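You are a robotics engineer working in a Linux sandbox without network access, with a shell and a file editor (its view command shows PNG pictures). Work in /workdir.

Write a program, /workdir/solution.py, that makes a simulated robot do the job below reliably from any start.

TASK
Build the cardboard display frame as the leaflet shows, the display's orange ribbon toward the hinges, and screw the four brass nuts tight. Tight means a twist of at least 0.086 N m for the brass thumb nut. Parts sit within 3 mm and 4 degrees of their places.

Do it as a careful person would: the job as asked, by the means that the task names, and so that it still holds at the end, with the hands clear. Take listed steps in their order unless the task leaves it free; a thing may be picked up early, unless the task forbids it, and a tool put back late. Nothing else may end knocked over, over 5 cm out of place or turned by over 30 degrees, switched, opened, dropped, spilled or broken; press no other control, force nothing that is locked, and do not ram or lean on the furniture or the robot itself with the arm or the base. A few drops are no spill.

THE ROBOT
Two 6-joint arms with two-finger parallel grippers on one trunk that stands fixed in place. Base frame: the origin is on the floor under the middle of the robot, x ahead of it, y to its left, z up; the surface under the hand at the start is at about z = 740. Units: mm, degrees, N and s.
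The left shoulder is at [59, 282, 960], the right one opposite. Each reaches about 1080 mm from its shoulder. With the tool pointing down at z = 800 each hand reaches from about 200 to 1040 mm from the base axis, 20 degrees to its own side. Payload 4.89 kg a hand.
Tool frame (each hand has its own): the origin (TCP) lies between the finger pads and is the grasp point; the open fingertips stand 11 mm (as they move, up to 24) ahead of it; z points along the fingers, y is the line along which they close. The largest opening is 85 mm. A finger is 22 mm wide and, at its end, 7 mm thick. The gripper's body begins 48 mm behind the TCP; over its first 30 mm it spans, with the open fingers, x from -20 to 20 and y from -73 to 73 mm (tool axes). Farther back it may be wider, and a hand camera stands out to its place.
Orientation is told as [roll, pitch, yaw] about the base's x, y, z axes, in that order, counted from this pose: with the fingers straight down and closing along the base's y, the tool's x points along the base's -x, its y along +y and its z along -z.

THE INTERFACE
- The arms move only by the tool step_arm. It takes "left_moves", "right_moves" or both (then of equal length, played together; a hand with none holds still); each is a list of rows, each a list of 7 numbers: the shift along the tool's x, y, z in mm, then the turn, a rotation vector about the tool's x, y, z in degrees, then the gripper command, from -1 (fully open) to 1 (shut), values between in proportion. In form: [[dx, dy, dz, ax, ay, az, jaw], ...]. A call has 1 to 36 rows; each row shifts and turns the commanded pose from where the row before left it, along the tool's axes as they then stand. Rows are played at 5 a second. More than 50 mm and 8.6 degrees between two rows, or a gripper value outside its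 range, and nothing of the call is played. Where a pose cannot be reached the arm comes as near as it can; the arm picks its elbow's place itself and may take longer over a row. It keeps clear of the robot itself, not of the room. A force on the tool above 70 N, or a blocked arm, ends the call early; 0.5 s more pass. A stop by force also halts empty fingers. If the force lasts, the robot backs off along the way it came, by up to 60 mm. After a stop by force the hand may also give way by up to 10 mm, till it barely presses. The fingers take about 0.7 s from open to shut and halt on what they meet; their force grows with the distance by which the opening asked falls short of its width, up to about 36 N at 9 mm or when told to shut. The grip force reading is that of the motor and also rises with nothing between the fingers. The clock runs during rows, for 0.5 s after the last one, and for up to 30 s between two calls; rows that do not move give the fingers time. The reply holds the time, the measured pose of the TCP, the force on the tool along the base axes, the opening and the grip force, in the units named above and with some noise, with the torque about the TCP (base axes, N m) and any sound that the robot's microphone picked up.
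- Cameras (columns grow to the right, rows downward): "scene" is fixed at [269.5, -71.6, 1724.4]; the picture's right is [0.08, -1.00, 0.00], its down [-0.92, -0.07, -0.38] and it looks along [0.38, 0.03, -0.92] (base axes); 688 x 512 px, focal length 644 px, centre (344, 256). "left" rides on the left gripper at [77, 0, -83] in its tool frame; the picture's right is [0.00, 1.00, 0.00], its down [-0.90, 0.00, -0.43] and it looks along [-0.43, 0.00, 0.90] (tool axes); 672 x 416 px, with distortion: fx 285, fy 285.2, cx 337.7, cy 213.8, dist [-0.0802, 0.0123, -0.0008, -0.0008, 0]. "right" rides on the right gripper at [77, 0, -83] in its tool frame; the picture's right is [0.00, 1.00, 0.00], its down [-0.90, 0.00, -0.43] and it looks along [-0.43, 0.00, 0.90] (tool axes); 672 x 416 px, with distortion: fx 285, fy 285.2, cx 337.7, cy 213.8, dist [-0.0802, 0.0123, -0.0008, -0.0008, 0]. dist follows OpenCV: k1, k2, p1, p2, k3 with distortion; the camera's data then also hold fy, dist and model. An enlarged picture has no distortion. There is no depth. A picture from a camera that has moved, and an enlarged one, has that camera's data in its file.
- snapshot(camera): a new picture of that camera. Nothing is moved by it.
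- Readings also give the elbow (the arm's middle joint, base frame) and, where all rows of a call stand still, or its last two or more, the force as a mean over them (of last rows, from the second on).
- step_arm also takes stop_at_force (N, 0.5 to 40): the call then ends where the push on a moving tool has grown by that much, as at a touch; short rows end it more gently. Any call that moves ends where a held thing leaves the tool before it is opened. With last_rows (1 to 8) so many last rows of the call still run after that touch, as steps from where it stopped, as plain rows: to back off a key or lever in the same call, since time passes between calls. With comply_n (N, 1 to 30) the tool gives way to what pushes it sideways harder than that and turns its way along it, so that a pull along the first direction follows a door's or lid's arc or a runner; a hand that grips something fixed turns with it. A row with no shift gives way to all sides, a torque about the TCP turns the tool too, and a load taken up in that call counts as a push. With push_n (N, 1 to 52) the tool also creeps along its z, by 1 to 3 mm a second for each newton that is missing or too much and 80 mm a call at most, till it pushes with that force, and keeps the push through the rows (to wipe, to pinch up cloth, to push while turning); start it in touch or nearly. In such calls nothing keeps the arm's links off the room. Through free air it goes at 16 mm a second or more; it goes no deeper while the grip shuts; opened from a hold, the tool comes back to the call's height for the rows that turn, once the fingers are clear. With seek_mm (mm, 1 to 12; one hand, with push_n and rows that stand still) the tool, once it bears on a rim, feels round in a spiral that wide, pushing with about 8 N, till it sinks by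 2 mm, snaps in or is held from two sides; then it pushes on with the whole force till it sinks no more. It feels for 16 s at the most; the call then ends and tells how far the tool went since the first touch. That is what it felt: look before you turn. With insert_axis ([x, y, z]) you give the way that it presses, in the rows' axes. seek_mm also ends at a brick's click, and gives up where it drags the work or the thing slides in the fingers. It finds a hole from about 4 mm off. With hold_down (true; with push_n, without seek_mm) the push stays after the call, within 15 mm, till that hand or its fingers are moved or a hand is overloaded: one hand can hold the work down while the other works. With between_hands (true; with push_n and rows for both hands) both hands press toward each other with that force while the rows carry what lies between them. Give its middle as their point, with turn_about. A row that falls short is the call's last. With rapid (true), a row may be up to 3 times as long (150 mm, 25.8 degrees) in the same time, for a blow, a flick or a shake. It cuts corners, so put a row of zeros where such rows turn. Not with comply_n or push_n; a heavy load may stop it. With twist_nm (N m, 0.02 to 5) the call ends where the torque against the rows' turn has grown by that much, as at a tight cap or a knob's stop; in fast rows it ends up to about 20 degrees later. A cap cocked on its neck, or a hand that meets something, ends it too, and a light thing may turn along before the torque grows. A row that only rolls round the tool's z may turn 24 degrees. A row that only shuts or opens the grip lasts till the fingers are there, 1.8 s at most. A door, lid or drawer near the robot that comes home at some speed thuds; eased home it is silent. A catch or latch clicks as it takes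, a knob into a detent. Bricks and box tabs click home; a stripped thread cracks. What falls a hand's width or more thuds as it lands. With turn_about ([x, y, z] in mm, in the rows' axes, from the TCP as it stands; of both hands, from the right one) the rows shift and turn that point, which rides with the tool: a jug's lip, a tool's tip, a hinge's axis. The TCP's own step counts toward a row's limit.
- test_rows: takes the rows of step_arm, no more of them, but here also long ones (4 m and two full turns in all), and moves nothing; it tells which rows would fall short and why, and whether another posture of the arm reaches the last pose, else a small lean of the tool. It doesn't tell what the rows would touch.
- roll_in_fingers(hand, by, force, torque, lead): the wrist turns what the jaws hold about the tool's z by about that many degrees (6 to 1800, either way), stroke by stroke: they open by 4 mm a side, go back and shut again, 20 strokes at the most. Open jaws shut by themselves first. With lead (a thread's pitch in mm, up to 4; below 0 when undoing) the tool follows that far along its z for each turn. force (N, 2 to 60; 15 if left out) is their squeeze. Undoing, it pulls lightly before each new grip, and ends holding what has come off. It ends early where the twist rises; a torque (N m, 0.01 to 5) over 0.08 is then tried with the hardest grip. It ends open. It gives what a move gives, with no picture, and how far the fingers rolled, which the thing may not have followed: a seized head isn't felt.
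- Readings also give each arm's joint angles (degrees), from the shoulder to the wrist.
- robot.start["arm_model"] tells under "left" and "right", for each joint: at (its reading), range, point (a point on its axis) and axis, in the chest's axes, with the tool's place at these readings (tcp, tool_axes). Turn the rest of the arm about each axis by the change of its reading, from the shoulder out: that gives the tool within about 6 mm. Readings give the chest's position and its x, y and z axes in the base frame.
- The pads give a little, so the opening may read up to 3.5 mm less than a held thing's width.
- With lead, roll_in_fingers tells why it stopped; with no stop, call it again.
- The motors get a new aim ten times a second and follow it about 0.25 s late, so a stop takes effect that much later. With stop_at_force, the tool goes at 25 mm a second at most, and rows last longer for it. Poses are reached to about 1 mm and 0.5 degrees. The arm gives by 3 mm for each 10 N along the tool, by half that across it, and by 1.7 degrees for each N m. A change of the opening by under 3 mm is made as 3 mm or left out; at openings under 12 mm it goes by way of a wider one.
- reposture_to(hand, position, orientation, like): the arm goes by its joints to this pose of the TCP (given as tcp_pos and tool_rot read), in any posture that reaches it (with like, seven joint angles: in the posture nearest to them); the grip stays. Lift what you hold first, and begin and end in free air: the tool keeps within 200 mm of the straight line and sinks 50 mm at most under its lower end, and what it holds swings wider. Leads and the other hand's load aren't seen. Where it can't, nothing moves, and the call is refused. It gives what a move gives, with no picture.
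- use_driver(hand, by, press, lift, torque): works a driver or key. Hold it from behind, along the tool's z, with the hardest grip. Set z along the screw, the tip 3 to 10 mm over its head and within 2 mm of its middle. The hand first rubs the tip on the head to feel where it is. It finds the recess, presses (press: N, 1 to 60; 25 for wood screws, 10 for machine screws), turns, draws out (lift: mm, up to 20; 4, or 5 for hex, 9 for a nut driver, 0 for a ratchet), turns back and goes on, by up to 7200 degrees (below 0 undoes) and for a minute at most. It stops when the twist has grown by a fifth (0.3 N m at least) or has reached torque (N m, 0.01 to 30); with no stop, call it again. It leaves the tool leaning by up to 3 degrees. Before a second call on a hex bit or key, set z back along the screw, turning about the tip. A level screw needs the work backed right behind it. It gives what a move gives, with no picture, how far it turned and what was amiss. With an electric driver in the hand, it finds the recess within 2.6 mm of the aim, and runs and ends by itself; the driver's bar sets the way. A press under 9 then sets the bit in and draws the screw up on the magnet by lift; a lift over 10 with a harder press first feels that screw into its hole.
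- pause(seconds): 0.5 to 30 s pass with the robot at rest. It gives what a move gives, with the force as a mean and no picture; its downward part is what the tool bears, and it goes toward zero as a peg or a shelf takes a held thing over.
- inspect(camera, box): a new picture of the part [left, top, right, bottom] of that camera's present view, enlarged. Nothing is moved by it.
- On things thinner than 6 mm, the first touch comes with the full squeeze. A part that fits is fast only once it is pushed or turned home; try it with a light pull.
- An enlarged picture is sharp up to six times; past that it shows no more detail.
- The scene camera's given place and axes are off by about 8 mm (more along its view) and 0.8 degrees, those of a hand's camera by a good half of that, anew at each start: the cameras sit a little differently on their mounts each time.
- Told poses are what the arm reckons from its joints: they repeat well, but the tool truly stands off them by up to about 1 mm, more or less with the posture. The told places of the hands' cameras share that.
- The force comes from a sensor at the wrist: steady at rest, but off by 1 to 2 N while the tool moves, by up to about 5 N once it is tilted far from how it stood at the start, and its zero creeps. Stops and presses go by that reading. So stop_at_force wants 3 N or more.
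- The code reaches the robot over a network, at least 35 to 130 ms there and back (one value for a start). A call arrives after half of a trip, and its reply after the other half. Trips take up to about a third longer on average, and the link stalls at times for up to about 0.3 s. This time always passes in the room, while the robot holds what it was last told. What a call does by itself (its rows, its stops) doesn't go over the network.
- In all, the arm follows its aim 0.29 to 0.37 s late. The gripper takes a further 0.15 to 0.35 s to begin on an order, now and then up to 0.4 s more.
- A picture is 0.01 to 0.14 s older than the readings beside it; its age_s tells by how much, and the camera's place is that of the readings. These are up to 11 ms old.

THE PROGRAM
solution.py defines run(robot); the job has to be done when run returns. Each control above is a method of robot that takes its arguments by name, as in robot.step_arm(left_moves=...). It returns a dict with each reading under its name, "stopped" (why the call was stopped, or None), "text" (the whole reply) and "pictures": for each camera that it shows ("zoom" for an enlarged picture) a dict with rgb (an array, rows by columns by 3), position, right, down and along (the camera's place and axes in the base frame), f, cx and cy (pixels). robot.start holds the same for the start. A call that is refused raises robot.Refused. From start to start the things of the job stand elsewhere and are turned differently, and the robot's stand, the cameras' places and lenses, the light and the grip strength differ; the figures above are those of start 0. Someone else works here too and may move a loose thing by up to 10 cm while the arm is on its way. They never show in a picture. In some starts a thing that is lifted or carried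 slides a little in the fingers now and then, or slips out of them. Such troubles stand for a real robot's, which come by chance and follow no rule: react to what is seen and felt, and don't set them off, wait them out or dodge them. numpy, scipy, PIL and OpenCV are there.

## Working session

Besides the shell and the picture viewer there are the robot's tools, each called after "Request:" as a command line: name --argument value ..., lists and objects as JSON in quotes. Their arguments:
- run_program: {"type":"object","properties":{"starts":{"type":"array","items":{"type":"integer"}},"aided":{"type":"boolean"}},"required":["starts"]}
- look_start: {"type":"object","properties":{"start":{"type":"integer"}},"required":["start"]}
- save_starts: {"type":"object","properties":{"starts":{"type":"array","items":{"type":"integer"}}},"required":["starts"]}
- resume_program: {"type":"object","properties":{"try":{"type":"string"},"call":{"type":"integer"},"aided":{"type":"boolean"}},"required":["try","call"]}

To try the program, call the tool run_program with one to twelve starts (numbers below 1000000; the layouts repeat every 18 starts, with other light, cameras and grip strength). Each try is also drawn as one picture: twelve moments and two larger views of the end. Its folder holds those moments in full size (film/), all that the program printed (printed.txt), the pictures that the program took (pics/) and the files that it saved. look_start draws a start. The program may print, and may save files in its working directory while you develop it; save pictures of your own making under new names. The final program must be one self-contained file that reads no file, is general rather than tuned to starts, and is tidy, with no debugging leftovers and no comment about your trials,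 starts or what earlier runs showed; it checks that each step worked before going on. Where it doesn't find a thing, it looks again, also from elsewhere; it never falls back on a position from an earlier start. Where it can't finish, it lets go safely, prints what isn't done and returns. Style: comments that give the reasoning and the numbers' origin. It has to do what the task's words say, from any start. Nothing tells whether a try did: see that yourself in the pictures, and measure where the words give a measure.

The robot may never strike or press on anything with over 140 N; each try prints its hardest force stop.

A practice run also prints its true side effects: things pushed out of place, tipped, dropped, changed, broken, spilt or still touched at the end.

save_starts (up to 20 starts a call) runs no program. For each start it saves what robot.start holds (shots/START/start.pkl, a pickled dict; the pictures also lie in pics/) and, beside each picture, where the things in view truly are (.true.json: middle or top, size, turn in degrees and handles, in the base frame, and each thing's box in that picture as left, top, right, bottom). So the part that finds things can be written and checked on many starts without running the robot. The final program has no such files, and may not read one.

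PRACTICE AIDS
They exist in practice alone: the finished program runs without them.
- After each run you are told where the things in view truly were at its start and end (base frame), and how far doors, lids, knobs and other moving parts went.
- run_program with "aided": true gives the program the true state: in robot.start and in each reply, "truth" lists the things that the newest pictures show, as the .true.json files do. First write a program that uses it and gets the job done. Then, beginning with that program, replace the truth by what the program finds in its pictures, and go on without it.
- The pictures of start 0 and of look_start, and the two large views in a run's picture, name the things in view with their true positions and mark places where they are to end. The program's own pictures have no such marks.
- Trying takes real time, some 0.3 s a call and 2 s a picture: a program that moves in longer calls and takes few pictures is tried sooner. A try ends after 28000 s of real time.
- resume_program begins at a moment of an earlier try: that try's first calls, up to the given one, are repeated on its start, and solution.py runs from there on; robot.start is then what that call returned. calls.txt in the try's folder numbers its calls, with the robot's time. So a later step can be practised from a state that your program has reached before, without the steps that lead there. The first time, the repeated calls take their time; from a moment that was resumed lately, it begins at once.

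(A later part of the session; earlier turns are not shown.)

```bash
cd /workdir; cat src/a_head.py src/b_vision.py
```

```text
"""Builds the cardboard display frame and screws its four thumb nuts tight.

The leaflet's order is kept: two brown spacers on the back plate's studs, the display with its
ribbon toward the hinges, two white frames, the green bezel, four nuts. The scene camera tells
roughly where things lie; all that is touched is first measured by the hand's own camera.
Lengths are in mm, angles in degrees. The parts' sizes are measured from enlarged pictures.
"""

import itertools
from collections import namedtuple
from contextlib import suppress
from functools import cached_property

import cv2
import numpy as np
from scipy import fft, ndimage
from scipy.spatial.transform import Rotation

TABLE_Z = 740.0
UP = np.array([0.0, 0.0, 1.0])
TOOL_DOWN = np.diag([-1.0, 1.0, -1.0])
FULL_OPEN = 85.0


CLOCK, SHOT = [0.0], [0]  #D
def log(*words): print("%.0f/%d" % (CLOCK[0], SHOT[0]), *words, flush=True)  #D
def fmt(T): return "%s yaw %.2f tilt %.2f" % (T[:3, 3].round(2), yaw_of(T), tilt_of(T))  #D
np.set_printoptions(suppress=True, linewidth=200)  #D
class Trouble(Exception):
    """A step did not work; the text says what was seen or felt."""


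# ---------------------------------------------------------------- poses (4 x 4 matrices)

def unit(v):
    return v / np.linalg.norm(v, axis=-1, keepdims=True)


def wrap(angle, period=360.0):
    return (angle + period / 2) % period - period / 2


def heading(yaw):
    return np.stack([np.cos(np.radians(yaw)), np.sin(np.radians(yaw)), np.zeros_like(yaw, float)], -1)


def turn(rotvec):
    return cv2.Rodrigues(np.radians(np.asarray(rotvec, float)))[0]


def rotvec_of(rotation):
    return Rotation.from_matrix(rotation).as_rotvec(degrees=True)


def pose(position=(0, 0, 0), rotation=None):
    result = np.eye(4)
    result[:3, 3] = position
    if rotation is not None:
        result[:3, :3] = rotation
    return result


def flat_pose(position, yaw):
    return pose(position, turn([0, 0, yaw]))


def nudge(six):
    """The pose of a shift (first three) and a rotation vector (last three)."""
    return pose(six[:3], turn(six[3:]))


def inverse(frame):
    return pose(-frame[:3, :3].T @ frame[:3, 3], frame[:3, :3].T)


def carry(frame, points):
    return np.asarray(points, float) @ frame[:3, :3].T + frame[:3, 3]


def raised(frame, height):
    return pose([0, 0, height]) @ frame


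def yaw_of(frame):
    return np.degrees(np.arctan2(frame[1, 0], frame[0, 0]))


def tilt_of(frame):
    return np.degrees(np.arccos(np.clip(frame[2, 2], -1, 1)))


def gap(a, b):
    """Distance and angle between two poses."""
    return np.linalg.norm(a[:3, 3] - b[:3, 3]), np.linalg.norm(rotvec_of(a[:3, :3].T @ b[:3, :3]))


def level_gap(a, b):
    return np.linalg.norm(a[:2, 3] - b[:2, 3])


def tool_axes(yaw, lean=0.0, roll=0.0):
    """Fingers down; a positive lean, about the closing line, lifts the camera's side."""
    return turn([0, 0, yaw]) @ TOOL_DOWN @ turn([0, lean, 0]) @ turn([roll, 0, 0])


# ---------------------------------------------------------------- pictures

def yellowness(rgb):
    """About 0.2 on the table, up to 0.9 on wood and card, from 1.2 on brass.

    Where brass mirrors the lamp it burns out to white; that counts as brass too.
    """
    r, g, b = np.moveaxis(np.maximum(rgb, 0.0) + 2.0, -1, 0)
    glare = np.clip((np.minimum(r, g) - 195.0) / 35.0, 0.0, 1.0)
    return np.minimum(0.5 * np.log(r * g / b ** 2) + 1.2 * glare, 1.4).astype(np.float32)


class View:
    """An enlarged picture: a plain pinhole view with its camera's pose."""

    def __init__(self, picture, correction=np.eye(4)):
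        self.rgb = cv2.GaussianBlur(np.asarray(picture["rgb"], np.float32), (0, 0), 0.7)
        axes = np.array([picture["right"], picture["down"], picture["along"]], float).T
        self.told = pose(picture["position"], Rotation.from_matrix(axes).as_matrix())
        self.camera = self.told @ correction
        self.f = picture["f"]
        # The given centre counts from the pixels' corner, array indices from their middle.
        self.centre = np.array([picture["cx"], picture["cy"]]) - 0.5
        # On a log scale an edge is as strong in shade as in light.
        self.log = np.log(self.rgb + 12.0)

    @property
    def eye(self):
        return self.camera[:3, 3]

    @cached_property
    def nut_cues(self):
        """Yellowness, which falls at a nut's contour, and brightness, which falls at its bore."""
        return cv2.GaussianBlur(np.dstack([yellowness(self.rgb), self.log[..., :2].mean(-1)]), (0, 0), 1.0)

    def project(self, points, camera=None):
        camera = self.camera if camera is None else camera
        q = (np.asarray(points, float) - camera[:3, 3]) @ camera[:3, :3]
        return self.centre + self.f * q[..., :2] / np.maximum(q[..., 2:], 1.0)

    def holds(self, pixels, margin=1.0):
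        size = np.array(self.rgb.shape[1::-1])
        return np.all((pixels >= margin) & (pixels <= size - 1 - margin), axis=-1)

    def shows(self, points):
        return self.holds(self.project(points), 3.0)

    @staticmethod
    def sample(image, pixels):
        grid = np.asarray(pixels, np.float32).reshape(len(pixels), -1, 2)
        values = cv2.remap(image, grid[..., 0], grid[..., 1], cv2.INTER_LINEAR, borderMode=cv2.BORDER_REPLICATE)
        return values.reshape(np.shape(pixels)[:-1] + image.shape[2:])


class Plan:
    """A level square around a point as the views show it from straight above, on a regular grid."""

    def __init__(self, views, middle, half, cell):
        self.cell = cell
        steps = np.arange(-half, half + cell / 2, cell)
        self.points = middle + np.stack(np.meshgrid(steps, steps, [0.0], indexing="ij"), -1)[:, :, 0]
        self.seen = np.zeros(self.points.shape[:2], bool)
        self.rgb = np.zeros(self.seen.shape + (3,), np.float32)
        self.slopes = np.zeros(self.seen.shape + (2, 3), np.float32)
        for view in views:
            pixels = view.project(self.points)
            fresh = view.holds(pixels, 3) & ~self.seen
            if not fresh.any():
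                continue
            # Each view is smoothed to the grid and differenced alone, so seams make no edges.
            size = view.f * cell / np.linalg.norm(self.points[fresh].mean(0) - view.eye)
            rgb = view.sample(cv2.GaussianBlur(view.rgb, (0, 0), max(0.3, 0.4 * size)), pixels)
            self.slopes[fresh] = np.stack(np.gradient(np.log(rgb + 12.0), axis=(0, 1)), -2)[fresh]
            self.rgb[fresh] = rgb[fresh]
            self.seen |= fresh

    @cached_property
    def directions(self):
        """Edge directions as complex numbers of twice the angle, of length 1 on any clear edge."""
        field = ((self.slopes[..., 0, :] + 1j * self.slopes[..., 1, :]) ** 2).mean(-1)
        return ndimage.gaussian_filter(field / (np.abs(field) + 0.035 ** 2), 0.7).astype(np.complex64)

    def ring(self, inner, outer):
        """Weights of a mean over a ring, and the offsets that they belong to as complex numbers."""
        count = int(outer / self.cell)
        x, y = self.cell * np.mgrid[-count:count + 1, -count:count + 1]
        weights = (np.hypot(x, y) >= inner) & (np.hypot(x, y) <= outer)
        return weights / weights.sum(), x + 1j * y

    def ring_mean(self, image, inner, outer):
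        return cv2.filter2D(image, -1, self.ring(inner, outer)[0])

    def roundness(self, radius):
        """Near 1 at the middle of a circular edge of that radius."""
        weights, offsets = self.ring(radius - 0.9, radius + 0.9)
        stencil = weights * np.exp(2j * np.angle(offsets))
        return sum(cv2.filter2D(part(self.directions).copy(), -1, part(stencil).copy()) for part in (np.real, np.imag))

    def clutter(self):
        """Where the plan shows anything but the bare table, whose colour is the commonest one."""
        log = np.log(self.rgb + 12.0)
        odd = log - np.median(log[self.seen], axis=0)
        shade = odd.mean(-1, keepdims=True)
        edges = np.sqrt((self.slopes ** 2).sum(-2).mean(-1)) / self.cell
        return ~self.seen | (np.abs(odd - shade).max(-1) > 0.11) | (np.abs(shade[..., 0]) > 0.7) | (edges > 0.07)

    def peaks(self, score, least):
        """Indices of the local best scores, 7 mm or more apart, best first."""
        tops = np.argwhere((score == ndimage.maximum_filter(score, int(14 / self.cell))) & (score > least))
        return sorted(map(tuple, tops), key=lambda index: -score[index])


# ---------------------------------------------------------------- fitting shapes to edges

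# Found edges: their points in the shape's frame, their pixels, the picture's normals there in mm
# per pixel, and the number that could have been found.
Edges = namedtuple("Edges", "points pixels normals possible")


class Sections:
    """Short picture lines across a shape's edges. Each row of the shape holds an edge point,
    the direction from which the line comes, and the direction of the edge."""

    def __init__(self, view, rows, frame, reach):
        self.view, self.points = view, rows[:, 0]
        self.at = view.project(carry(frame, self.points))
        self.along = view.project(carry(frame, self.points + 0.3 * rows[:, 2])) - self.at
        out = view.project(carry(frame, self.points - rows[:, 1])) - self.at
        normal = unit(self.along[:, ::-1] * [1, -1] + 1e-9)
        scale = (out * normal).sum(1)
        self.normal, self.scale = normal * np.sign(scale)[:, None], np.abs(scale) + 1e-6
        half = np.clip(reach * self.scale, 2.5, 60.0)
        self.steps = np.arange(-np.ceil(half.max()) - 2, np.ceil(half.max()) + 2.1, 0.5)
        self.lines = self.at[:, None] + self.steps[:, None] * self.normal[:, None]
        self.usable = (np.abs(self.steps) <= half[:, None]) & view.holds(self.lines, 3)

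    def profiles(self, image):
        return sum(self.view.sample(image, self.lines + k * self.along[:, None]) for k in (-1, 0, 1)) / 3

    def edges(self, found, index, slope):
        """The edges at the crest of the slope next to each index, to a fraction of a pixel."""
        rows = np.flatnonzero(found)
        nearby = np.clip(index[rows, None] + np.arange(-2, 3), 1, len(self.steps) - 2)
        index = nearby[np.arange(len(rows)), slope[rows[:, None], nearby].argmax(1)]
        left, middle, right = (slope[rows, index + k] for k in (-1, 0, 1))
        offset = self.steps[index] + np.clip(0.25 * (left - right) / np.minimum(left - 2 * middle + right, -1e-6), -0.3, 0.3)
        return Edges(self.points[rows], self.at[rows] + offset[:, None] * self.normal[rows],
                     self.normal[rows] / self.scale[rows, None], self.view.holds(self.at, 3).sum())


def has_colour(rgb, colour):
    """Loose tests on colour ratios, which hold under any of the room's lights."""
    r, g, b = np.moveaxis(np.maximum(rgb, 0.0) + 6.0, -1, 0)
    tests = {"brown": (r > 1.2 * g) & (g > 1.15 * b) & (r > 1.65 * b) & (r > 35),
             "orange": (r > 1.45 * g) & (r > 2.3 * b) & (r > 55),
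             "green": (g > 1.05 * r) & (g > 1.3 * b),
             "white": (r < 1.65 * b) & (g < 1.1 * r) & (g > 0.95 * b) & (g > 60),
             "black": (r < 1.9 * b)}
    return np.select([np.asarray(colour) == name for name in tests], list(tests.values()), True)


def first_steps(sections, colour):
    """The first clear step that leaves the colour: a top face's own border, not its side wall's."""
    profile = sections.profiles(sections.view.rgb)
    slope = 2 * np.sqrt((np.gradient(np.log(profile + 12.0), axis=1) ** 2).mean(-1))
    peak = (slope >= np.roll(slope, 1, 1)) & (slope > np.roll(slope, -1, 1)) & sections.usable
    peak &= has_colour(np.roll(profile, 4, axis=1), colour)
    peak &= (slope > 0.028) & (slope > 0.35 * (slope * peak).max(1, keepdims=True))
    # The log scale draws a blurred edge toward its dark side; plain brightness tells its place.
    return sections.edges(peak.any(1), peak.argmax(1), np.sqrt((np.gradient(profile, axis=1) ** 2).mean(-1)))


def edge_misfit(view, frame, edges, camera=None):
    return ((view.project(carry(frame, edges.points), camera) - edges.pixels) * edges.normals).sum(1)


def solve(misfit, softness, prior, rounds=4):
    """Gauss-Newton from zero. misfit gives measurements, of which stray ones count for little
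    (Cauchy weights), and conditions that always count."""
    x = np.zeros(len(prior))
    for _ in range(rounds):
        measured, wanted = misfit(x)
        residual = np.concatenate([measured, wanted])
        weight = np.concatenate([1 / (1 + (measured / softness) ** 2), np.ones(len(wanted))])
        jacobian = np.stack([(np.concatenate(misfit(x + 0.01 * step)) - residual) / 0.01 for step in np.eye(len(x))], 1)
        normal = jacobian.T @ (jacobian * weight[:, None]) + np.diag(prior + 1e-4)
        x = x - np.linalg.solve(normal, jacobian.T @ (weight * residual) + prior * x)
    return x


def lies_level(frame):
    return 8.0 * np.degrees(frame[:2, 2])


def fit(views, shape, frame, reaches=None, conditions=None):
    """Draws the shape's pose onto its edges, sought within ever shorter reaches (mm).
    Gives the pose and the share of the edges in view that agree with it."""
    for reach in reaches or shape.reaches:
        found = [shape.edges(view, frame, reach) for view in views]
        if sum(len(edges.points) for edges in found) < 15:
            return frame, 0.0

        def misfit(x, start=frame, found=found):
            moved = start @ nudge(x)
            measured = np.concatenate([edge_misfit(view, moved, edges) for view, edges in zip(views, found)])
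            return measured, conditions(moved) if conditions else np.zeros(0)

        frame = frame @ nudge(solve(misfit, max(0.15 * reach, shape.roughness), reach * shape.caution))
    agreed = sum((np.abs(edge_misfit(view, frame, edges)) < shape.roughness + 0.1 + 0.4 * np.linalg.norm(edges.normals, axis=1)).sum()
                 for view, edges in zip(views, found))
    return frame, agreed / max(sum(edges.possible for edges in found), shape.least_edges)


# ---------------------------------------------------------------- the flat parts

HOLES = np.array([[68.0, 31.0, 0.0], [68.0, -31.0, 0.0], [-68.0, -31.0, 0.0], [-68.0, 31.0, 0.0]])
STUD_TOP = 26.0


def rectangle_edges(half_x, half_y, face_inside, centre=(0.0, 0.0), spacing=3.0):
    rows = []
    for axis, sign in itertools.product((0, 1), (-1, 1)):
        half = (half_x, half_y)
        reach = half[1 - axis] - 2.5
        for along in np.linspace(-reach, reach, int(2 * reach / spacing) + 1):
            point, inward = np.array([*centre, 0.0]), np.zeros(3)
            point[axis] += sign * half[axis]
            point[1 - axis] += along
            inward[axis] = -sign if face_inside else sign
            rows.append([point, inward, np.cross(UP, inward)])
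    return np.array(rows)


def circle_edges(centre, radius, count, face_inside):
    out = heading(np.arange(count) * 360.0 / count)
    return np.stack([centre + radius * out, -out if face_inside else out, np.cross(UP, out)], 1)


def grid_points(xs, ys):
    return np.array([[x, y, 0.0] for x in xs for y in ys])


class Part:
    """A flat part. Its frame lies in the middle of its top face, x along its length.

    groups are edge rows with their face's colour and the range of reaches that they are good for;
    faces are points with the colour that they show.
    """

    reaches = (6.0, 4.0, 2.0, 1.2, 0.8)
    roughness = 0.12
    # Height and tilt are held back while the edges are still uncertain.
    caution = 0.02 * np.array([0, 0, 1, 1, 1, 0])

    def __init__(self, name, half, thickness, groups, faces, period=180.0, least_share=0.6):
        self.name, self.half, self.thickness, self.faces = name, np.array(half), thickness, faces
        self.period, self.least_share = period, least_share
        self.rows = np.concatenate([rows for rows, _, _ in groups])
        self.colour = np.concatenate([[colour] * len(rows) for rows, colour, _ in groups])
        self.ranges = np.concatenate([[span] * len(rows) for rows, _, span in groups])
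        self.corners = grid_points((-half[0], half[0]), (-half[1], half[1]))
        self.least_edges = 0.6 * (self.ranges[:, 0] == 0).sum()

    def edges(self, view, frame, reach):
        good = (self.ranges[:, 0] <= reach) & (reach <= self.ranges[:, 1])
        return first_steps(Sections(view, self.rows[good], frame, reach), self.colour[good, None])

    def shows_faces(self, views, frame):
        for points, colour in self.faces:
            pixels = [view.project(carry(frame, points)) for view in views]
            right = [view.holds(at) & has_colour(view.sample(view.rgb, at), colour) for view, at in zip(views, pixels)]
            if np.any(right, axis=0).mean() < 0.65:
                return False
        return True

    def matches(self, plan, count):
        """The poses at which the outline best meets the plan's edge directions."""
        size = plan.seen.shape[0]
        shape = [fft.next_fast_len(size + int(self.half[0] / plan.cell))] * 2
        field = fft.fft2(plan.directions, shape)
        points, normals = (self.rows[self.ranges[:, 1] > 3, k] @ [1, 1j, 0] for k in (0, 1))
        best, best_yaw = np.full((size, size), -1.0, np.float32), np.zeros((size, size))
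        for yaw in np.arange(0.0, self.period, 3.0):
            spin = np.exp(1j * np.radians(yaw))
            cells = points * spin / plan.cell
            stencil = np.zeros(shape, np.complex64)
            np.add.at(stencil, (np.rint(cells.real).astype(int), np.rint(cells.imag).astype(int)), (normals * spin) ** 2)
            score = fft.ifft2(field * np.conj(fft.fft2(stencil))).real[:size, :size] / len(points)
            best_yaw[score > best] = yaw
            best = np.maximum(best, score)
        return [flat_pose(plan.points[index], best_yaw[index]) for index in plan.peaks(best, 0.15)[:count]]

    def confirm(self, views, guess, reaches=None, conditions=None):
        """The part's pose near the guess and the share of its edges, which is 0 if it is not there."""
        views = [view for view in views if view.shows(carry(guess, self.rows[:, 0])).any()]
        frame, share = fit(views, self, guess, reaches, conditions)
        return frame, share * (share > self.least_share and self.shows_faces(views, frame))

    def search(self, views, plan, count=6):
        """All such parts in the plan, the clearest first."""
        found = []
        for frame, share in sorted((self.confirm(views, guess) for guess in self.matches(plan, count)), key=lambda result: -result[1]):
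            if share and all(level_gap(frame, other) > 30.0 for other in found):
                found.append(frame)
        return found


def sheet(name, colour, window):
    """The long outer edges carry a 1 mm strip of flutes, so they serve the rough fit alone."""
    outline = rectangle_edges(77.0, 40.0, True)
    ends = outline[:, 1, 0] != 0
    holes = np.concatenate([circle_edges(hole, 2.75, 16, False) for hole in HOLES])
    bars = np.concatenate([grid_points(np.linspace(-55, 55, 8), (-32, 32)), grid_points((-69, 69), (-16, 0, 16))])
    return Part(name, (77.0, 39.0), 3.6,
                [(outline[ends], colour, (0, 9)), (outline[~ends], colour, (3, 9)),
                 (rectangle_edges(*window, False), colour, (0, 9)), (holes, colour, (0, 2))], [(bars, colour)])


def display_edges():
    screen = rectangle_edges(57.0, 20.5, True, spacing=2.0)
    screen = screen[(screen[:, 0, 1] < 0) | (np.abs(screen[:, 0, 0]) > 25.0)]
    ribbon = rectangle_edges(22.0, 5.2, True, centre=(0.0, 19.2), spacing=2.0)
    return [(screen, "black", (0, 9)), (ribbon, "orange", (0, 4))]


SPACER = sheet("brown spacer", "brown", (50.0, 18.0))
FRAME = sheet("white frame", "white", (61.2, 25.2))
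BEZEL = sheet("green bezel", "green", (55.0, 19.5))
PLATE = Part("back plate", (77.0, 40.0), 6.0, [(rectangle_edges(77.0, 40.0, True, spacing=2.0), "brown", (0, 9))],
             [(grid_points(np.linspace(-42, 42, 6), np.linspace(-14, 14, 5)), "brown")])
STACK = Part("stack", (77.0, 39.5), None, [(rectangle_edges(77.0, 39.5, True, spacing=2.0), "any", (0, 9))], [], least_share=0.4)
DISPLAY = Part("display", (60.0, 24.0), 14.0, display_edges(),
               [(grid_points(np.linspace(-16, 16, 5), (17, 21)), "orange"),
                (grid_points(np.linspace(-48, 48, 7), (-14, -4, 6)), "black")], period=360.0, least_share=0.45)


class Studs:
    """The round tips of studs, 5 mm across, in the plate's frame."""

    reaches = (2.2, 1.5, 1.0, 0.6, 0.4)
    roughness = 0.08
    caution = Part.caution

    def __init__(self, places):
        self.tips = places + STUD_TOP * UP
        self.least_edges = 20 * len(places)

    def edges(self, view, frame, reach):
        eye, rows = carry(inverse(frame), view.eye), []
        for centre in self.tips - 2.5 * UP:
            sight = unit(centre - eye)
            up = unit(UP - sight[2] * sight)
            side = np.cross(sight, up)
            for angle in np.radians(np.linspace(-90, 90, 19)):
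                out = np.cos(angle) * up + np.sin(angle) * side
                rows.append([centre + 2.5 * out, out, np.cross(sight, out)])
            rows += [[centre - depth * UP + 2.5 * out, out, up] for depth in (0.8, 1.6, 2.4) for out in (-side, side)]
        return first_steps(Sections(view, np.array(rows), frame, reach), "any")


def hinge_contrast(views, plate):
    """How much more edge there is where the hinges belong (two 32 mm leaves on the +y side)
    than beside them, as a ratio."""
    def edge_strength(xs):
        points = carry(plate, grid_points(xs, np.arange(44.0, 56.0, 0.5)) - 3.0 * UP)
        view = max(views, key=lambda view: view.shows(points).sum())
        across = view.sample(view.log, view.project(points)).reshape(len(xs), -1, 3)
        return np.median(np.abs(np.diff(across, axis=1)).sum((1, 2)))

    leaves = min(edge_strength(sign * np.arange(23.0, 50.0, 2.0)) for sign in (-1, 1))
    return leaves / (edge_strength(np.arange(-14.0, 15.0, 2.0)) + 0.3)


# ---------------------------------------------------------------- the nuts

NUT_RADIUS = 8.0
NUT_PITCH = 0.8
NUT_TOP, NUT_BOTTOM = 4.5, -7.5


class Nut:
    """A knurl 16 mm across and 9 mm high on a collar 10.6 mm across and 3 mm high. Its frame lies
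    in the knurl's middle, z away from the collar."""

    name = "nut"
    reaches = (2.5, 1.5, 1.0, 0.7)
    roughness = 0.25
    caution = np.array([0, 0, 0, 0.002, 0.002, 10.0])
    least_edges = 50
    # Radius of the side, radius of the chamfered rims, lower and upper end.
    bodies = ((7.95, 7.6, -4.4, 4.4), (5.3, 5.2, NUT_BOTTOM, -4.5))

    @staticmethod
    def contour(eye, side, rim, low, high):
        """Of a cylinder: its rims where just one of face and side is in view, and two side lines."""
        rows = []
        for z, face_seen in ((low, eye[2] < low), (high, eye[2] > high)):
            circle = circle_edges(z * UP, rim, 48, True)
            rows += list(circle[(-circle[:, 1] @ eye > rim) != face_seen])
        distance = np.hypot(eye[0], eye[1])
        if distance > 2 * side:
            for out in heading(np.degrees(np.arctan2(eye[1], eye[0]) + np.array([-1, 1]) * np.arccos(side / distance))):
                rows += [[side * out + z * UP, -out, UP] for z in np.arange(low + 1.2, high - 1.0, 1.5)]
        return np.array(rows)

    def edges(self, view, frame, reach):
        eye = carry(inverse(frame), view.eye)
        contours = [self.contour(eye, *body) for body in self.bodies]
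        pixels = [view.project(carry(frame, rows[:, 0])).astype(np.float32) for rows in contours]
        hulls = [cv2.convexHull(at) for at in pixels]
        rows = np.concatenate([rows[[cv2.pointPolygonTest(hull, point.tolist(), False) < 0 for point in at]]
                               for rows, at, hull in zip(contours, pixels, hulls[::-1])])
        outer = len(rows)
        if abs(unit(eye)[2]) > 0.3:
            # On the collar's side the bore begins 0.7 mm down, under a countersink.
            bore = circle_edges(UP * (NUT_TOP if eye[2] > 0 else NUT_BOTTOM + 0.7), 2.85, 32, False)
            rows = np.concatenate([rows, bore])
        sections = Sections(view, rows, frame, reach)
        cues = sections.profiles(view.nut_cues)
        fall = -np.gradient(np.concatenate([cues[:outer, :, 0], cues[outer:, :, 1]]), axis=1) * sections.usable
        return sections.edges(fall.max(1) > 0.012, fall.argmax(1), fall)

    @staticmethod
    def spots(plan):
        """Places that may be nuts: brass patches of that size with no brass around them, and, as
        glare can bleach a nut's top, rings of that size around a darker bore."""
        brass = np.clip((yellowness(plan.rgb) - 0.8) / 0.4, 0.0, 1.0)
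        patch = ndimage.gaussian_filter(plan.ring_mean(brass, 0.0, 7.5) - 2.0 * plan.ring_mean(brass, 13.0, 17.0), 2.0 / plan.cell)
        light = plan.rgb.mean(-1)
        ring = plan.roundness(7.7) * (plan.ring_mean(light, 0.0, 2.0) < 0.8 * plan.ring_mean(light, 4.0, 6.5))
        return [plan.points[index] for index in plan.peaks(np.maximum(patch, ring), 0.55)]

    def find_pose(self, views, middle):
        """Tries each way a nut can lie: upright, upside down, on its side, on collar and knurl."""
        rests = [(0, 0), (180, 0)] + list(itertools.product((49, 90), range(0, 360, 45)))
        fits = []
        for tilt, azimuth in rests:
            fits.append(fit(views, self, pose(middle, turn(tilt * heading(azimuth))), (3.5,) + self.reaches))
            if len(fits) >= 2 and max(share for _, share in fits) > 0.85:
                break
        return max(fits, key=lambda result: result[1])


NUT = Nut()


def crossing(eyes, points):
    """The point nearest to the rays from the eyes through the points, and how far they miss it."""
    across = [np.eye(3) - np.outer(ray, ray) for ray in unit(np.array(points) - eyes)]
    point = np.linalg.solve(sum(across) + 1e-6 * np.eye(3), sum(a @ eye for a, eye in zip(across, eyes)) + 1e-6 * np.array(points[0]))
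    return point, max(np.linalg.norm(a @ (point - eye)) for a, eye in zip(across, eyes))
```

```bash
cd /workdir; cat src/c_arm.py src/d_bench.py
```

```text
# ---------------------------------------------------------------- an arm and its camera

# Carried things and fingertips stay above this: a nut just begun on its stud reaches 41 mm.
CLEAR_Z = TABLE_Z + 54.0


def finger_reach(opening):
    """How far the fingertips stand ahead of the TCP: they swing on 57 mm links, 11 to 24 mm."""
    return 24.3 - 57.15 * (0.995 - np.sqrt(1 - (opening / 114.3 - 0.096) ** 2))


def fingertips(tool, opening):
    """The corners of the two 22 mm by 7 mm finger ends."""
    sides = [sign * (opening / 2 + thickness) for sign in (-1, 1) for thickness in (0.0, 7.0)]
    return carry(tool, grid_points((-11.0, 11.0), sides) + finger_reach(opening) * UP)


class Arm:
    def __init__(self, robot, side):
        self.robot, self.side = robot, side
        self.reply = robot.start
        self.aim = self.tool
        self.opening = FULL_OPEN
        # Where to put back what the hand holds if a step fails.
        self.way_back = None
        picture = robot.start["pictures"][side]
        self.lens = {key: picture[key] for key in ("f", "cx", "cy", "dist")}
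        self.size = np.array(np.shape(picture["rgb"])[1::-1])
        self.mount = inverse(self.tool) @ View(picture).told
        self.correction = np.eye(4)
        self.calibrated = False
        model = robot.start["arm_model"][side]
        points, axes = np.array(model["point"]), np.array(model["axis"])
        self.base = points[0] + robot.start["chest position"]
        in_plane = points - np.outer(points @ axes[1], axes[1])
        self.length = np.linalg.norm(in_plane[3] - in_plane[0]) + np.linalg.norm(in_plane[4] - in_plane[3])
        self.wrist_link = abs((points[6] - points[4]) @ axes[5])
        self.side_step = (points[5] - points[0]) @ axes[1]
        self.hand_length = (np.array(model["tcp"]) - points[5]) @ np.array(model["tool_axes"][2])
        self.outward = np.sign(self.base[1])
        # Here the arm is out of the other one's way and out of the scene camera's view of the work.
        self.rest = pose([self.base[0] + 320.0, self.base[1] + 30.0 * self.outward, TABLE_Z + 260.0], tool_axes(0.0))

    def read(self, name):
        return np.array(self.reply[f"{self.side}_{name}"], float)

    @property
    def tool(self):
        rotation = Rotation.from_euler("xyz", self.read("tool_rot"), degrees=True).as_matrix()
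        return pose(self.read("tcp_pos"), rotation @ TOOL_DOWN)

    def posture(self, tool):
        """For a tool pose: reach to spare, the last joint's turn, the arm's bearing, wrist housings."""
        wrist = tool[:3, 3] - self.hand_length * tool[:3, 2]
        span = wrist - self.base
        distance = max(np.hypot(span[0], span[1]), abs(self.side_step) + 1)
        bearing = np.degrees(np.arctan2(span[1], span[0]) - np.arcsin(self.side_step / distance))
        across = heading(bearing + 90.0)
        link = unit(np.cross(tool[:3, 2], across))
        fore_end = wrist - self.wrist_link * link - self.side_step * across
        stretch = np.linalg.norm(fore_end - self.base)
        twist = np.degrees(np.arctan2(link @ tool[:3, 1], -link @ tool[:3, 0]))
        return min(self.length - stretch, stretch - 200.0), twist, bearing, np.array([wrist, wrist - self.wrist_link * link, fore_end])

    def bearing(self, point):
        return self.posture(pose(point, TOOL_DOWN))[2]

    def reaches(self, tool):
        """The last joint ends at 175 degrees either way."""
        spare, twist = self.posture(tool)[:2]
        return spare > 8.0 and abs(twist) < 166.0

    def strain(self, tool):
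        """How little the pose suits this arm: near the end of its reach, or far on the other's side."""
        return max(0.0, 50.0 - self.posture(tool)[0]) / 5 + max(0.0, -self.outward * tool[1, 3] - 60.0) / 20

    def path(self, start, target, step):
        """Poses on the straight way, turning the way round that the last joint allows."""
        z = start[:3, :3].T @ target[:3, 2]
        axis = np.cross(UP, z)
        swing = axis * np.degrees(np.arctan2(np.linalg.norm(axis), z[2])) / (np.linalg.norm(axis) + 1e-12)
        spin = rotvec_of((start[:3, :3] @ turn(swing)).T @ target[:3, :3])[2]
        (_, twist0, bearing0, _), (_, twist1, bearing1, _) = self.posture(start), self.posture(target)
        wanted = twist1 - twist0 - (bearing1 - bearing0)
        spin = wanted + wrap(spin - wanted)
        shift = target[:3, 3] - start[:3, 3]
        count = int(max(np.linalg.norm(shift) / step, np.hypot(np.linalg.norm(swing), spin) / 8.0)) + 1
        return [pose(start[:3, 3] + t * shift, start[:3, :3] @ turn(t * swing) @ turn([0, 0, t * spin]))
                for t in np.arange(1, count + 1) / count]

    def call(self, control, **arguments):
        """Gives why the call was stopped, or None. The robot keeps its aim from call to call,
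        unless it was stopped or fell short."""
        try:
            self.reply = getattr(self.robot, control)(**arguments)
        except self.robot.Refused as refusal:
            self.aim = self.tool
            raise Trouble(f"the robot refused {control}: {refusal}") from refusal
        distance, angle = gap(self.aim, self.tool)
        if self.reply["stopped"] or distance > 2.0 or angle > 1.0:
            self.aim = self.tool
        if self.reply["stopped"]: log("   stop", self.side, self.reply["t"], self.reply["stopped"][:110], self.read("wrist_force"))  #D
        if "sound" in self.reply["text"] or "hear" in self.reply["text"]: log("   SOUND", [l for l in self.reply["text"].split("\n") if "sound" in l or "hear" in l])  #D
        CLOCK[0] = self.reply["t"]  #D
        return self.reply["stopped"]

    def play(self, poses, **options):
        for first in range(0, len(poses), 36):
            rows = []
            for target in poses[first:first + 36]:
                step = inverse(self.aim) @ target
                rows.append(np.round([*step[:3, 3], *rotvec_of(step[:3, :3]), 1 - 2 * self.opening / FULL_OPEN], 4).tolist())
                self.aim = target
            stopped = self.call("step_arm", **{f"{self.side}_moves": rows}, **options)
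            if stopped:
                return stopped
        return None

    def move(self, *targets, step=40.0, **options):
        legs = zip((self.aim,) + targets, targets)
        return self.play([waypoint for start, end in legs for waypoint in self.path(start, end, step)], **options)

    def settle(self, target, within=0.45, tries=4):
        """The arm lands within about 1 mm and 0.5 degrees; small corrections bring it nearer."""
        for _ in range(tries):
            distance, angle = gap(self.tool, target)
            if level_gap(self.tool, target) < within and distance < 1.0 and angle < 0.7 * within + 0.05:
                break
            self.move(self.aim @ inverse(self.tool) @ target, step=10.0)

    def cleared(self, tool, hang=0.0):
        """The pose, raised if need be so that the fingertips, and a load that hangs lower, clear the work."""
        return raised(tool, max(0.0, CLEAR_Z + hang - fingertips(tool, self.opening)[:, 2].min()))

    def travel(self, target, hang=0.0):
        """Up, across and down."""
        stops = [self.cleared(end, hang) for end in (self.aim, target) if self.cleared(end, hang)[2, 3] > end[2, 3] + 1.0]
        stopped = self.move(*stops, target, step=40.0 if self.way_back is None else 20.0)
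        if stopped or gap(self.tool, target)[0] > 6.0:
            raise Trouble(f"the {self.side} hand did not get to {target[:3, 3].round()} ({stopped or 'it fell short'})")

    def lower(self, target, force):
        """Goes slowly to the target; tells whether it met something on the way."""
        stopped = self.move(target, step=3.0, stop_at_force=force)
        if stopped and "force" not in stopped:
            raise Trouble(stopped)
        return bool(stopped)

    def rise(self, height):
        stopped = self.move(raised(self.aim, height), step=10.0)
        if stopped:
            raise Trouble(stopped)

    def grip(self, opening):
        """Five rows give the fingers their 0.7 s and their delay. Gives the opening reached."""
        self.opening = opening
        self.play([self.aim] * 5)
        return float(self.read("grip_width"))

    def enlarge(self, box):
        picture = self.robot.inspect(camera=self.side, box=np.rint(box).astype(int).tolist())["pictures"]["zoom"]
        SHOT[0] += 1  #D
        return View(picture, self.correction)

    def look(self, points, margin):
        """An enlarged picture that takes in the points, with a margin in mm around them."""
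        q = carry(inverse(self.tool @ self.mount @ self.correction), np.reshape(points, (-1, 3)))
        depth = np.maximum(q[:, 2:], 20.0)
        flat = np.clip(np.concatenate([(q[:, :2] + margin) / depth, (q[:, :2] - margin) / depth]), -1.4, 1.4)
        r2 = (flat ** 2).sum(1, keepdims=True)
        k1, k2 = self.lens["dist"][:2]
        pixels = flat * (1 + k1 * r2 + k2 * r2 ** 2) * self.lens["f"] + [self.lens["cx"], self.lens["cy"]]
        low, high = np.clip(pixels.min(0), 0, self.size), np.clip(pixels.max(0), 0, self.size)
        # The box gets the picture's own shape, and six times is the most that shows more.
        half = self.size / 2 * np.clip(((high - low) / self.size).max(), 1 / 6, 1.0)
        middle = np.clip((low + high) / 2, half, self.size - half)
        return self.enlarge([*(middle - half), *(middle + half)])

    def tool_at(self, view):
        return view.told @ inverse(self.mount)

    def look_at_ends(self, frame, margin):
        """A sharp picture of each end of a sheet or of the plate."""
        return [self.look(carry(frame, end), margin) for end in (HOLES[:2], HOLES[2:])]

    def calibration_poses(self, frame):
        """Views of a sheet from two heights, three sides and two slants, which together tell the
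        camera's place on the hand apart from the sheet's place on the table."""
        middle, bearing = frame[:3, 3], self.bearing(frame[:3, 3])
        poses = []
        for swing, height, lean, roll, aside in ((0, 150, 0, 0, 0), (-120, 150, 0, 0, 70), (-120, 50, 0, 0, 0), (0, 50, 0, 0, 0),
                                                 (120, 50, 0, 0, 0), (120, 150, 0, 0, -70), (30, 100, 25, 0, 0), (0, 100, 0, 22, 0)):
            axes = tool_axes(bearing + swing, lean, roll)
            poses.append(pose(middle - height * axes[:, 2] + aside * axes[:, 1], axes))
        return poses

    def calibrate(self, part, frame, poses):
        """The camera's told place is off by several mm; the holes have a quarter of one to spare."""
        self.correction = np.eye(4)
        views, found = [], []
        for tool in poses:
            self.travel(tool)
            view = self.look(carry(frame, part.corners), 18.0 if views else 45.0)
            guesses = part.matches(Plan([view], frame[:3, 3], 130.0, 1.5), 4)
            guess = min(guesses, key=lambda other: level_gap(other, frame), default=None)
            if guess is None or level_gap(guess, frame) > 40.0:
                raise Trouble(f"the {part.name} is no longer where it was seen")
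            guess = flat_pose(guess[:3, 3], yaw_of(frame) + wrap(yaw_of(guess) - yaw_of(frame), 180.0))
            seen = fit([view], part, guess)[0]
            frame = frame if views else pose([*seen[:2, 3], frame[2, 3]], seen[:3, :3])
            views.append(view)
            found.append(part.edges(view, seen, 1.2))
        correction = np.eye(4)

        def misfit(x):
            return np.concatenate([edge_misfit(view, frame @ nudge(x[6:]), edges, view.told @ correction @ nudge(x[:6]))
                                   for view, edges in zip(views, found)]), np.zeros(0)

        for softness in (3.0, 0.5, 0.15):
            x = solve(misfit, softness, np.zeros(12))
            correction, frame = correction @ nudge(x[:6]), frame @ nudge(x[6:])
            for view in views:
                view.camera = view.told @ correction
            found = [part.edges(view, frame, 1.2) for view in views]
        misfits = [np.abs(edge_misfit(view, frame, edges)) for view, edges in zip(views, found)]
        log("calibrated", self.side, part.name, len(views), correction[:3, 3].round(2), rotvec_of(correction[:3, :3]).round(2), fmt(frame), [(len(m), round(float(np.median(m)), 2)) for m in misfits])  #D
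        if any((each < 0.35).sum() < 0.5 * part.least_edges for each in misfits):
            raise Trouble(f"the views of the {part.name} disagree")
        self.correction, self.calibrated = correction, True


class Room:
    """Where the hands may go. Over the parts, and from them to the arms, the air is free. From
    25 mm outside that ground anything may stand that leans away at 55 degrees, as the leaflet does."""

    # Balls round the fingers, the two knuckles, the gripper's body and the camera (tool axes).
    BALLS = np.array([[0, 0, 0], [0, 48, -55], [0, -48, -55], [0, 0, -90], [78, 0, -92]], float)
    RADII = np.array([14.0, 24.0, 24.0, 42.0, 26.0, 62.0, 62.0, 62.0])

    def __init__(self, arms):
        self.ground = np.array([arm.base[:2] for arm in arms], np.float32)
        self.plate = None

    def include(self, points):
        self.ground = cv2.convexHull(np.concatenate([self.ground, np.asarray(points, np.float32)[:, :2]]))[:, 0]

    def allows(self, arm, tool):
        if not arm.reaches(tool):
            return False
        centres = np.concatenate([carry(tool, self.BALLS), arm.posture(tool)[3]])
        heights = centres[:, 2] - TABLE_Z
        outside = np.array([-cv2.pointPolygonTest(self.ground, centre[:2].tolist(), True) for centre in centres])
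        slope = np.radians(55.0)
        free = outside + self.RADII / np.sin(slope) < 25.0 + heights / np.tan(slope)
        # Loose parts and their rests are up to 16 mm high, the frame with its nuts 41 mm.
        floor = np.full(len(centres), 18.0)
        if self.plate is not None:
            beyond = np.maximum(np.abs(carry(inverse(self.plate), centres)[:, :2]) - PLATE.half, 0.0)
            floor[np.linalg.norm(beyond, axis=1) < self.RADII] = 42.0
        return bool(free.all() and (heights - self.RADII > floor)[1:].all())

    def viewpoint(self, arm, point, height, yaw):
        """Fingers down over the point at that yaw, or as near to that as the arm and the room allow.
        The hand may stand back until the camera sees the point at 48 degrees, between the fingers."""
        options = itertools.product(np.arange(0.0, 1.1 * (83.0 + height) - 76.0, 20.0), range(-180, 180, 15))
        for back, swing in sorted(options, key=lambda option: option[0] + 1.5 * abs(option[1])):
            tool = pose(point + height * UP - back * heading(yaw + swing), tool_axes(yaw + swing))
            if self.allows(arm, tool):
                return tool
        raise Trouble(f"the {arm.side} hand cannot get a view of {point.round()}")


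# ---------------------------------------------------------------- the table and what lies on it

# The leaflet's layers, each with the height of its top face over the plate's. The display's
# flange lies on the spacers, and the two frames pass round it.
LAYERS = ((SPACER, 3.6), (SPACER, 7.2), (DISPLAY, 14.5), (FRAME, 10.8), (FRAME, 14.4), (BEZEL, 18.0))


def tile_boxes(size, count):
    """Boxes that cover a picture, count by count, and overlap by a tenth."""
    tile = np.array(size) / (0.9 * count + 0.1)
    return [[*(0.9 * tile * index), *(0.9 * tile * index + tile)] for index in itertools.product(range(count), repeat=2)]


class Bench:
    """The two arms, the plate with the layers on it so far, and the parts that lie loose."""

    def __init__(self, robot):
        self.robot = robot
        self.arms = [Arm(robot, "left"), Arm(robot, "right")]
        self.active = self.arms[1]
        self.room = Room(self.arms)
        self.level = 0
        self.loose = {part: [] for part, _ in LAYERS}
        # After any surprise, what is known of the loose things' places is not trusted.
        self.stale = True

    @property
    def plate(self):
        """The middle of the plate's top face; y points toward the hinges."""
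        return self.room.plate

    @property
    def table_z(self):
        return self.plate[2, 3] - PLATE.thickness

    @property
    def stack_top(self):
        return max([top for part, top in LAYERS[:self.level] if part is not DISPLAY], default=0.0)

    def attempt(self, step, *arguments):
        """Runs a step; if it fails, lets go safely and gives None."""
        try:
            return step(*arguments)
        except Trouble as trouble:
            print(f"Noticed: {trouble}.")
            log("TROUBLE in", step.__name__)  #D
            self.stale = True
            for arm in self.arms:
                self.let_go(arm)
            return None

    @staticmethod
    def let_go(arm):
        """Puts a load back where it came from, or else straight down, and lifts the hand clear."""
        def holds():
            return arm.grip(arm.opening) > arm.opening + 2.0

        if arm.way_back is not None and holds():
            with suppress(Trouble):
                arm.travel(raised(arm.way_back, 25.0), hang=8.0)
            with suppress(Trouble):
                if holds():
                    arm.lower(raised(arm.aim, arm.way_back[2, 3] - arm.aim[2, 3] - 1.0), 4.0)
        arm.way_back = None
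        with suppress(Trouble):
            if arm.opening > 0.0:
                arm.grip(min(FULL_OPEN, max(arm.opening, arm.read("grip_width")) + 10.0))
            arm.move(arm.cleared(arm.aim), step=10.0)

    @staticmethod
    def park(arm):
        if gap(arm.aim, arm.rest)[0] > 10.0:
            arm.travel(arm.rest)

    def use(self, arm):
        """One arm works at a time; the other waits at its side."""
        self.active = arm
        for other in self.arms:
            if other is not arm:
                self.park(other)
        return arm

    def overviews(self):
        """Pictures of the whole table: from the scene camera and, if more are asked for, from each
        hand at three places, 320 mm up and so above the leaflet."""
        for arm in self.arms:
            self.park(arm)
        size = np.shape(self.robot.start["pictures"]["scene"]["rgb"])[1::-1]
        SHOT[0] += 9  #D
        yield [View(self.robot.inspect(camera="scene", box=np.rint(box).astype(int).tolist())["pictures"]["zoom"])
               for box in tile_boxes(size, 3)]
        for arm in self.arms:
            arm.opening, sets = FULL_OPEN, []
            arm.travel(raised(arm.rest, 60.0))
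            for x, y in ((380.0, 280.0), (380.0, 60.0), (640.0, 140.0)):
                place = np.array([x, y * arm.outward, TABLE_Z + 320.0])
                arm.travel(pose(place, tool_axes(arm.bearing(place))))
                sets.append([arm.enlarge(box) for box in tile_boxes(arm.size, 2)])
            arm.travel(raised(arm.rest, 60.0))
            self.park(arm)
            yield from sets

    @staticmethod
    def table_plan(views, cell):
        """All that the arms can reach, at the height of the parts' tops."""
        return Plan(views, np.array([620.0, 0.0, TABLE_Z + 12.0]), 520.0, cell)

    def find_stack(self, views, plan):
        """The plate under the outline that has hinges on one side, or None."""
        for guess in STACK.matches(plan, 12):
            top, share = STACK.confirm(views, guess, (6.0, 4.0, 2.0), lies_level)
            for plate in (raised(top, -self.stack_top) @ flat_pose((0, 0, 0), yaw) for yaw in (0, 180)):
                if share and hinge_contrast(views, plate) > 1.7:
                    return plate
        return None

    def renew_plate(self, views, plan):
        """Finds the plate in an overview. A hand's measurement is finer and stands unless the plate
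        has moved by more than the scene camera errs. Gives the plate as these views show it."""
        seen = self.find_stack(views, plan)
        log("overview plate", None if seen is None else fmt(seen))  #D
        if seen is not None and (self.plate is None or level_gap(seen, self.plate) > 30.0 or gap(seen, self.plate)[1] > 8.0):
            self.room.plate = flat_pose([*seen[:2, 3], TABLE_Z + PLATE.thickness], yaw_of(seen))
            self.room.include(carry(self.plate, PLATE.corners))
        return self.plate if seen is None else seen

    def survey(self, wanted):
        """Renews the list of loose parts, and goes on looking till the plate and the wanted part are seen."""
        parts = list(dict.fromkeys(part for part, _ in LAYERS[self.level:]))
        self.loose = {part: [] for part in self.loose}
        for views in self.overviews():
            plan = self.table_plan(views, 2.0)
            plate = self.renew_plate(views, plan)
            for part in (part for part in parts if not self.loose[part]):
                for frame in part.search(views, plan, 8):
                    if plate is None or level_gap(frame, plate) > 30.0:
                        # From afar heights are not to be trusted, and places only to some 20 mm.
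                        self.loose[part].append(flat_pose([*frame[:2, 3], TABLE_Z + 15.0], yaw_of(frame)))
                        self.room.include(carry(frame, part.corners * [0.75, 0.5, 0.0]))
            log("survey", {part.name: [f[:2, 3].round() for f in frames] for part, frames in self.loose.items()})  #D
            if plate is not None and self.loose[wanted]:
                break
        self.stale = False
        if self.plate is None:
            raise Trouble("the back plate is not to be seen")

    def calibrate(self, arm):
        """On the sheet that this arm can look at from the most sides."""
        if self.stale or not self.loose[SPACER]:
            self.survey(SPACER)
        options = [(part, frame, [tool for tool in arm.calibration_poses(frame) if self.room.allows(arm, tool)])
                   for part in (SPACER, FRAME, BEZEL) for frame in self.loose[part]]
        options = [option for option in options if len(option[2]) >= 6]
        if not options:
            raise Trouble(f"no sheet lies where the {arm.side} hand can look at it from all sides")
        arm.opening = FULL_OPEN
        self.use(arm).calibrate(*min(options, key=lambda option: arm.strain(option[2][0]) - 5 * len(option[2])))
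        return True

    def view_stack(self, arm, end=0):
        """A picture from over the plate's middle, or from over one end (-1 or 1) toward the other."""
        point = carry(self.plate, [50.0 * end, 0.0, 0.0])
        yaw, bearing = yaw_of(self.plate), arm.bearing(point)
        yaw = yaw + 90.0 * (1 + end) if end else bearing + wrap(yaw - bearing, 180.0)
        arm.travel(self.room.viewpoint(arm, point, 125.0, yaw))
        return arm.look(carry(self.plate, PLATE.corners), 40.0)

    def fit_plate(self, arm, view):
        """Renews the plate's pose from the studs' tips or, once nuts may hide them, from the bezel.
        Tells whether that worked."""
        def refine(plate):
            if self.level == len(LAYERS):
                top, share = BEZEL.confirm([view], raised(plate, self.stack_top), conditions=lies_level)
                return raised(top, -self.stack_top), share
            top, share = STACK.confirm([view], raised(plate, self.stack_top), (6.0, 4.0, 2.0), lies_level)
            if not share:
                return plate, 0.0
            plate = flat_pose([*top[:2, 3], plate[2, 3]], yaw_of(top))
            return fit(arm.look_at_ends(raised(plate, STUD_TOP), 10.0), Studs(HOLES), plate, conditions=lies_level)

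        plate, share = refine(self.plate)
        if share < 0.45:
            rough = self.find_stack([view], Plan([view], self.plate[:3, 3] + self.stack_top * UP, 130.0, 1.5))
            if rough is not None:
                plate, share = refine(rough)
        log("plate", arm.side, fmt(plate), "share %.2f" % share)  #D
        if share >= 0.45:
            self.room.plate = flat_pose(plate[:3, 3], yaw_of(plate))
        return share >= 0.45

    def measure_stack(self, arm, end=0):
        if not self.fit_plate(arm, self.view_stack(arm, end)):
            raise Trouble("the plate is not where it was, or its studs are hidden")
```

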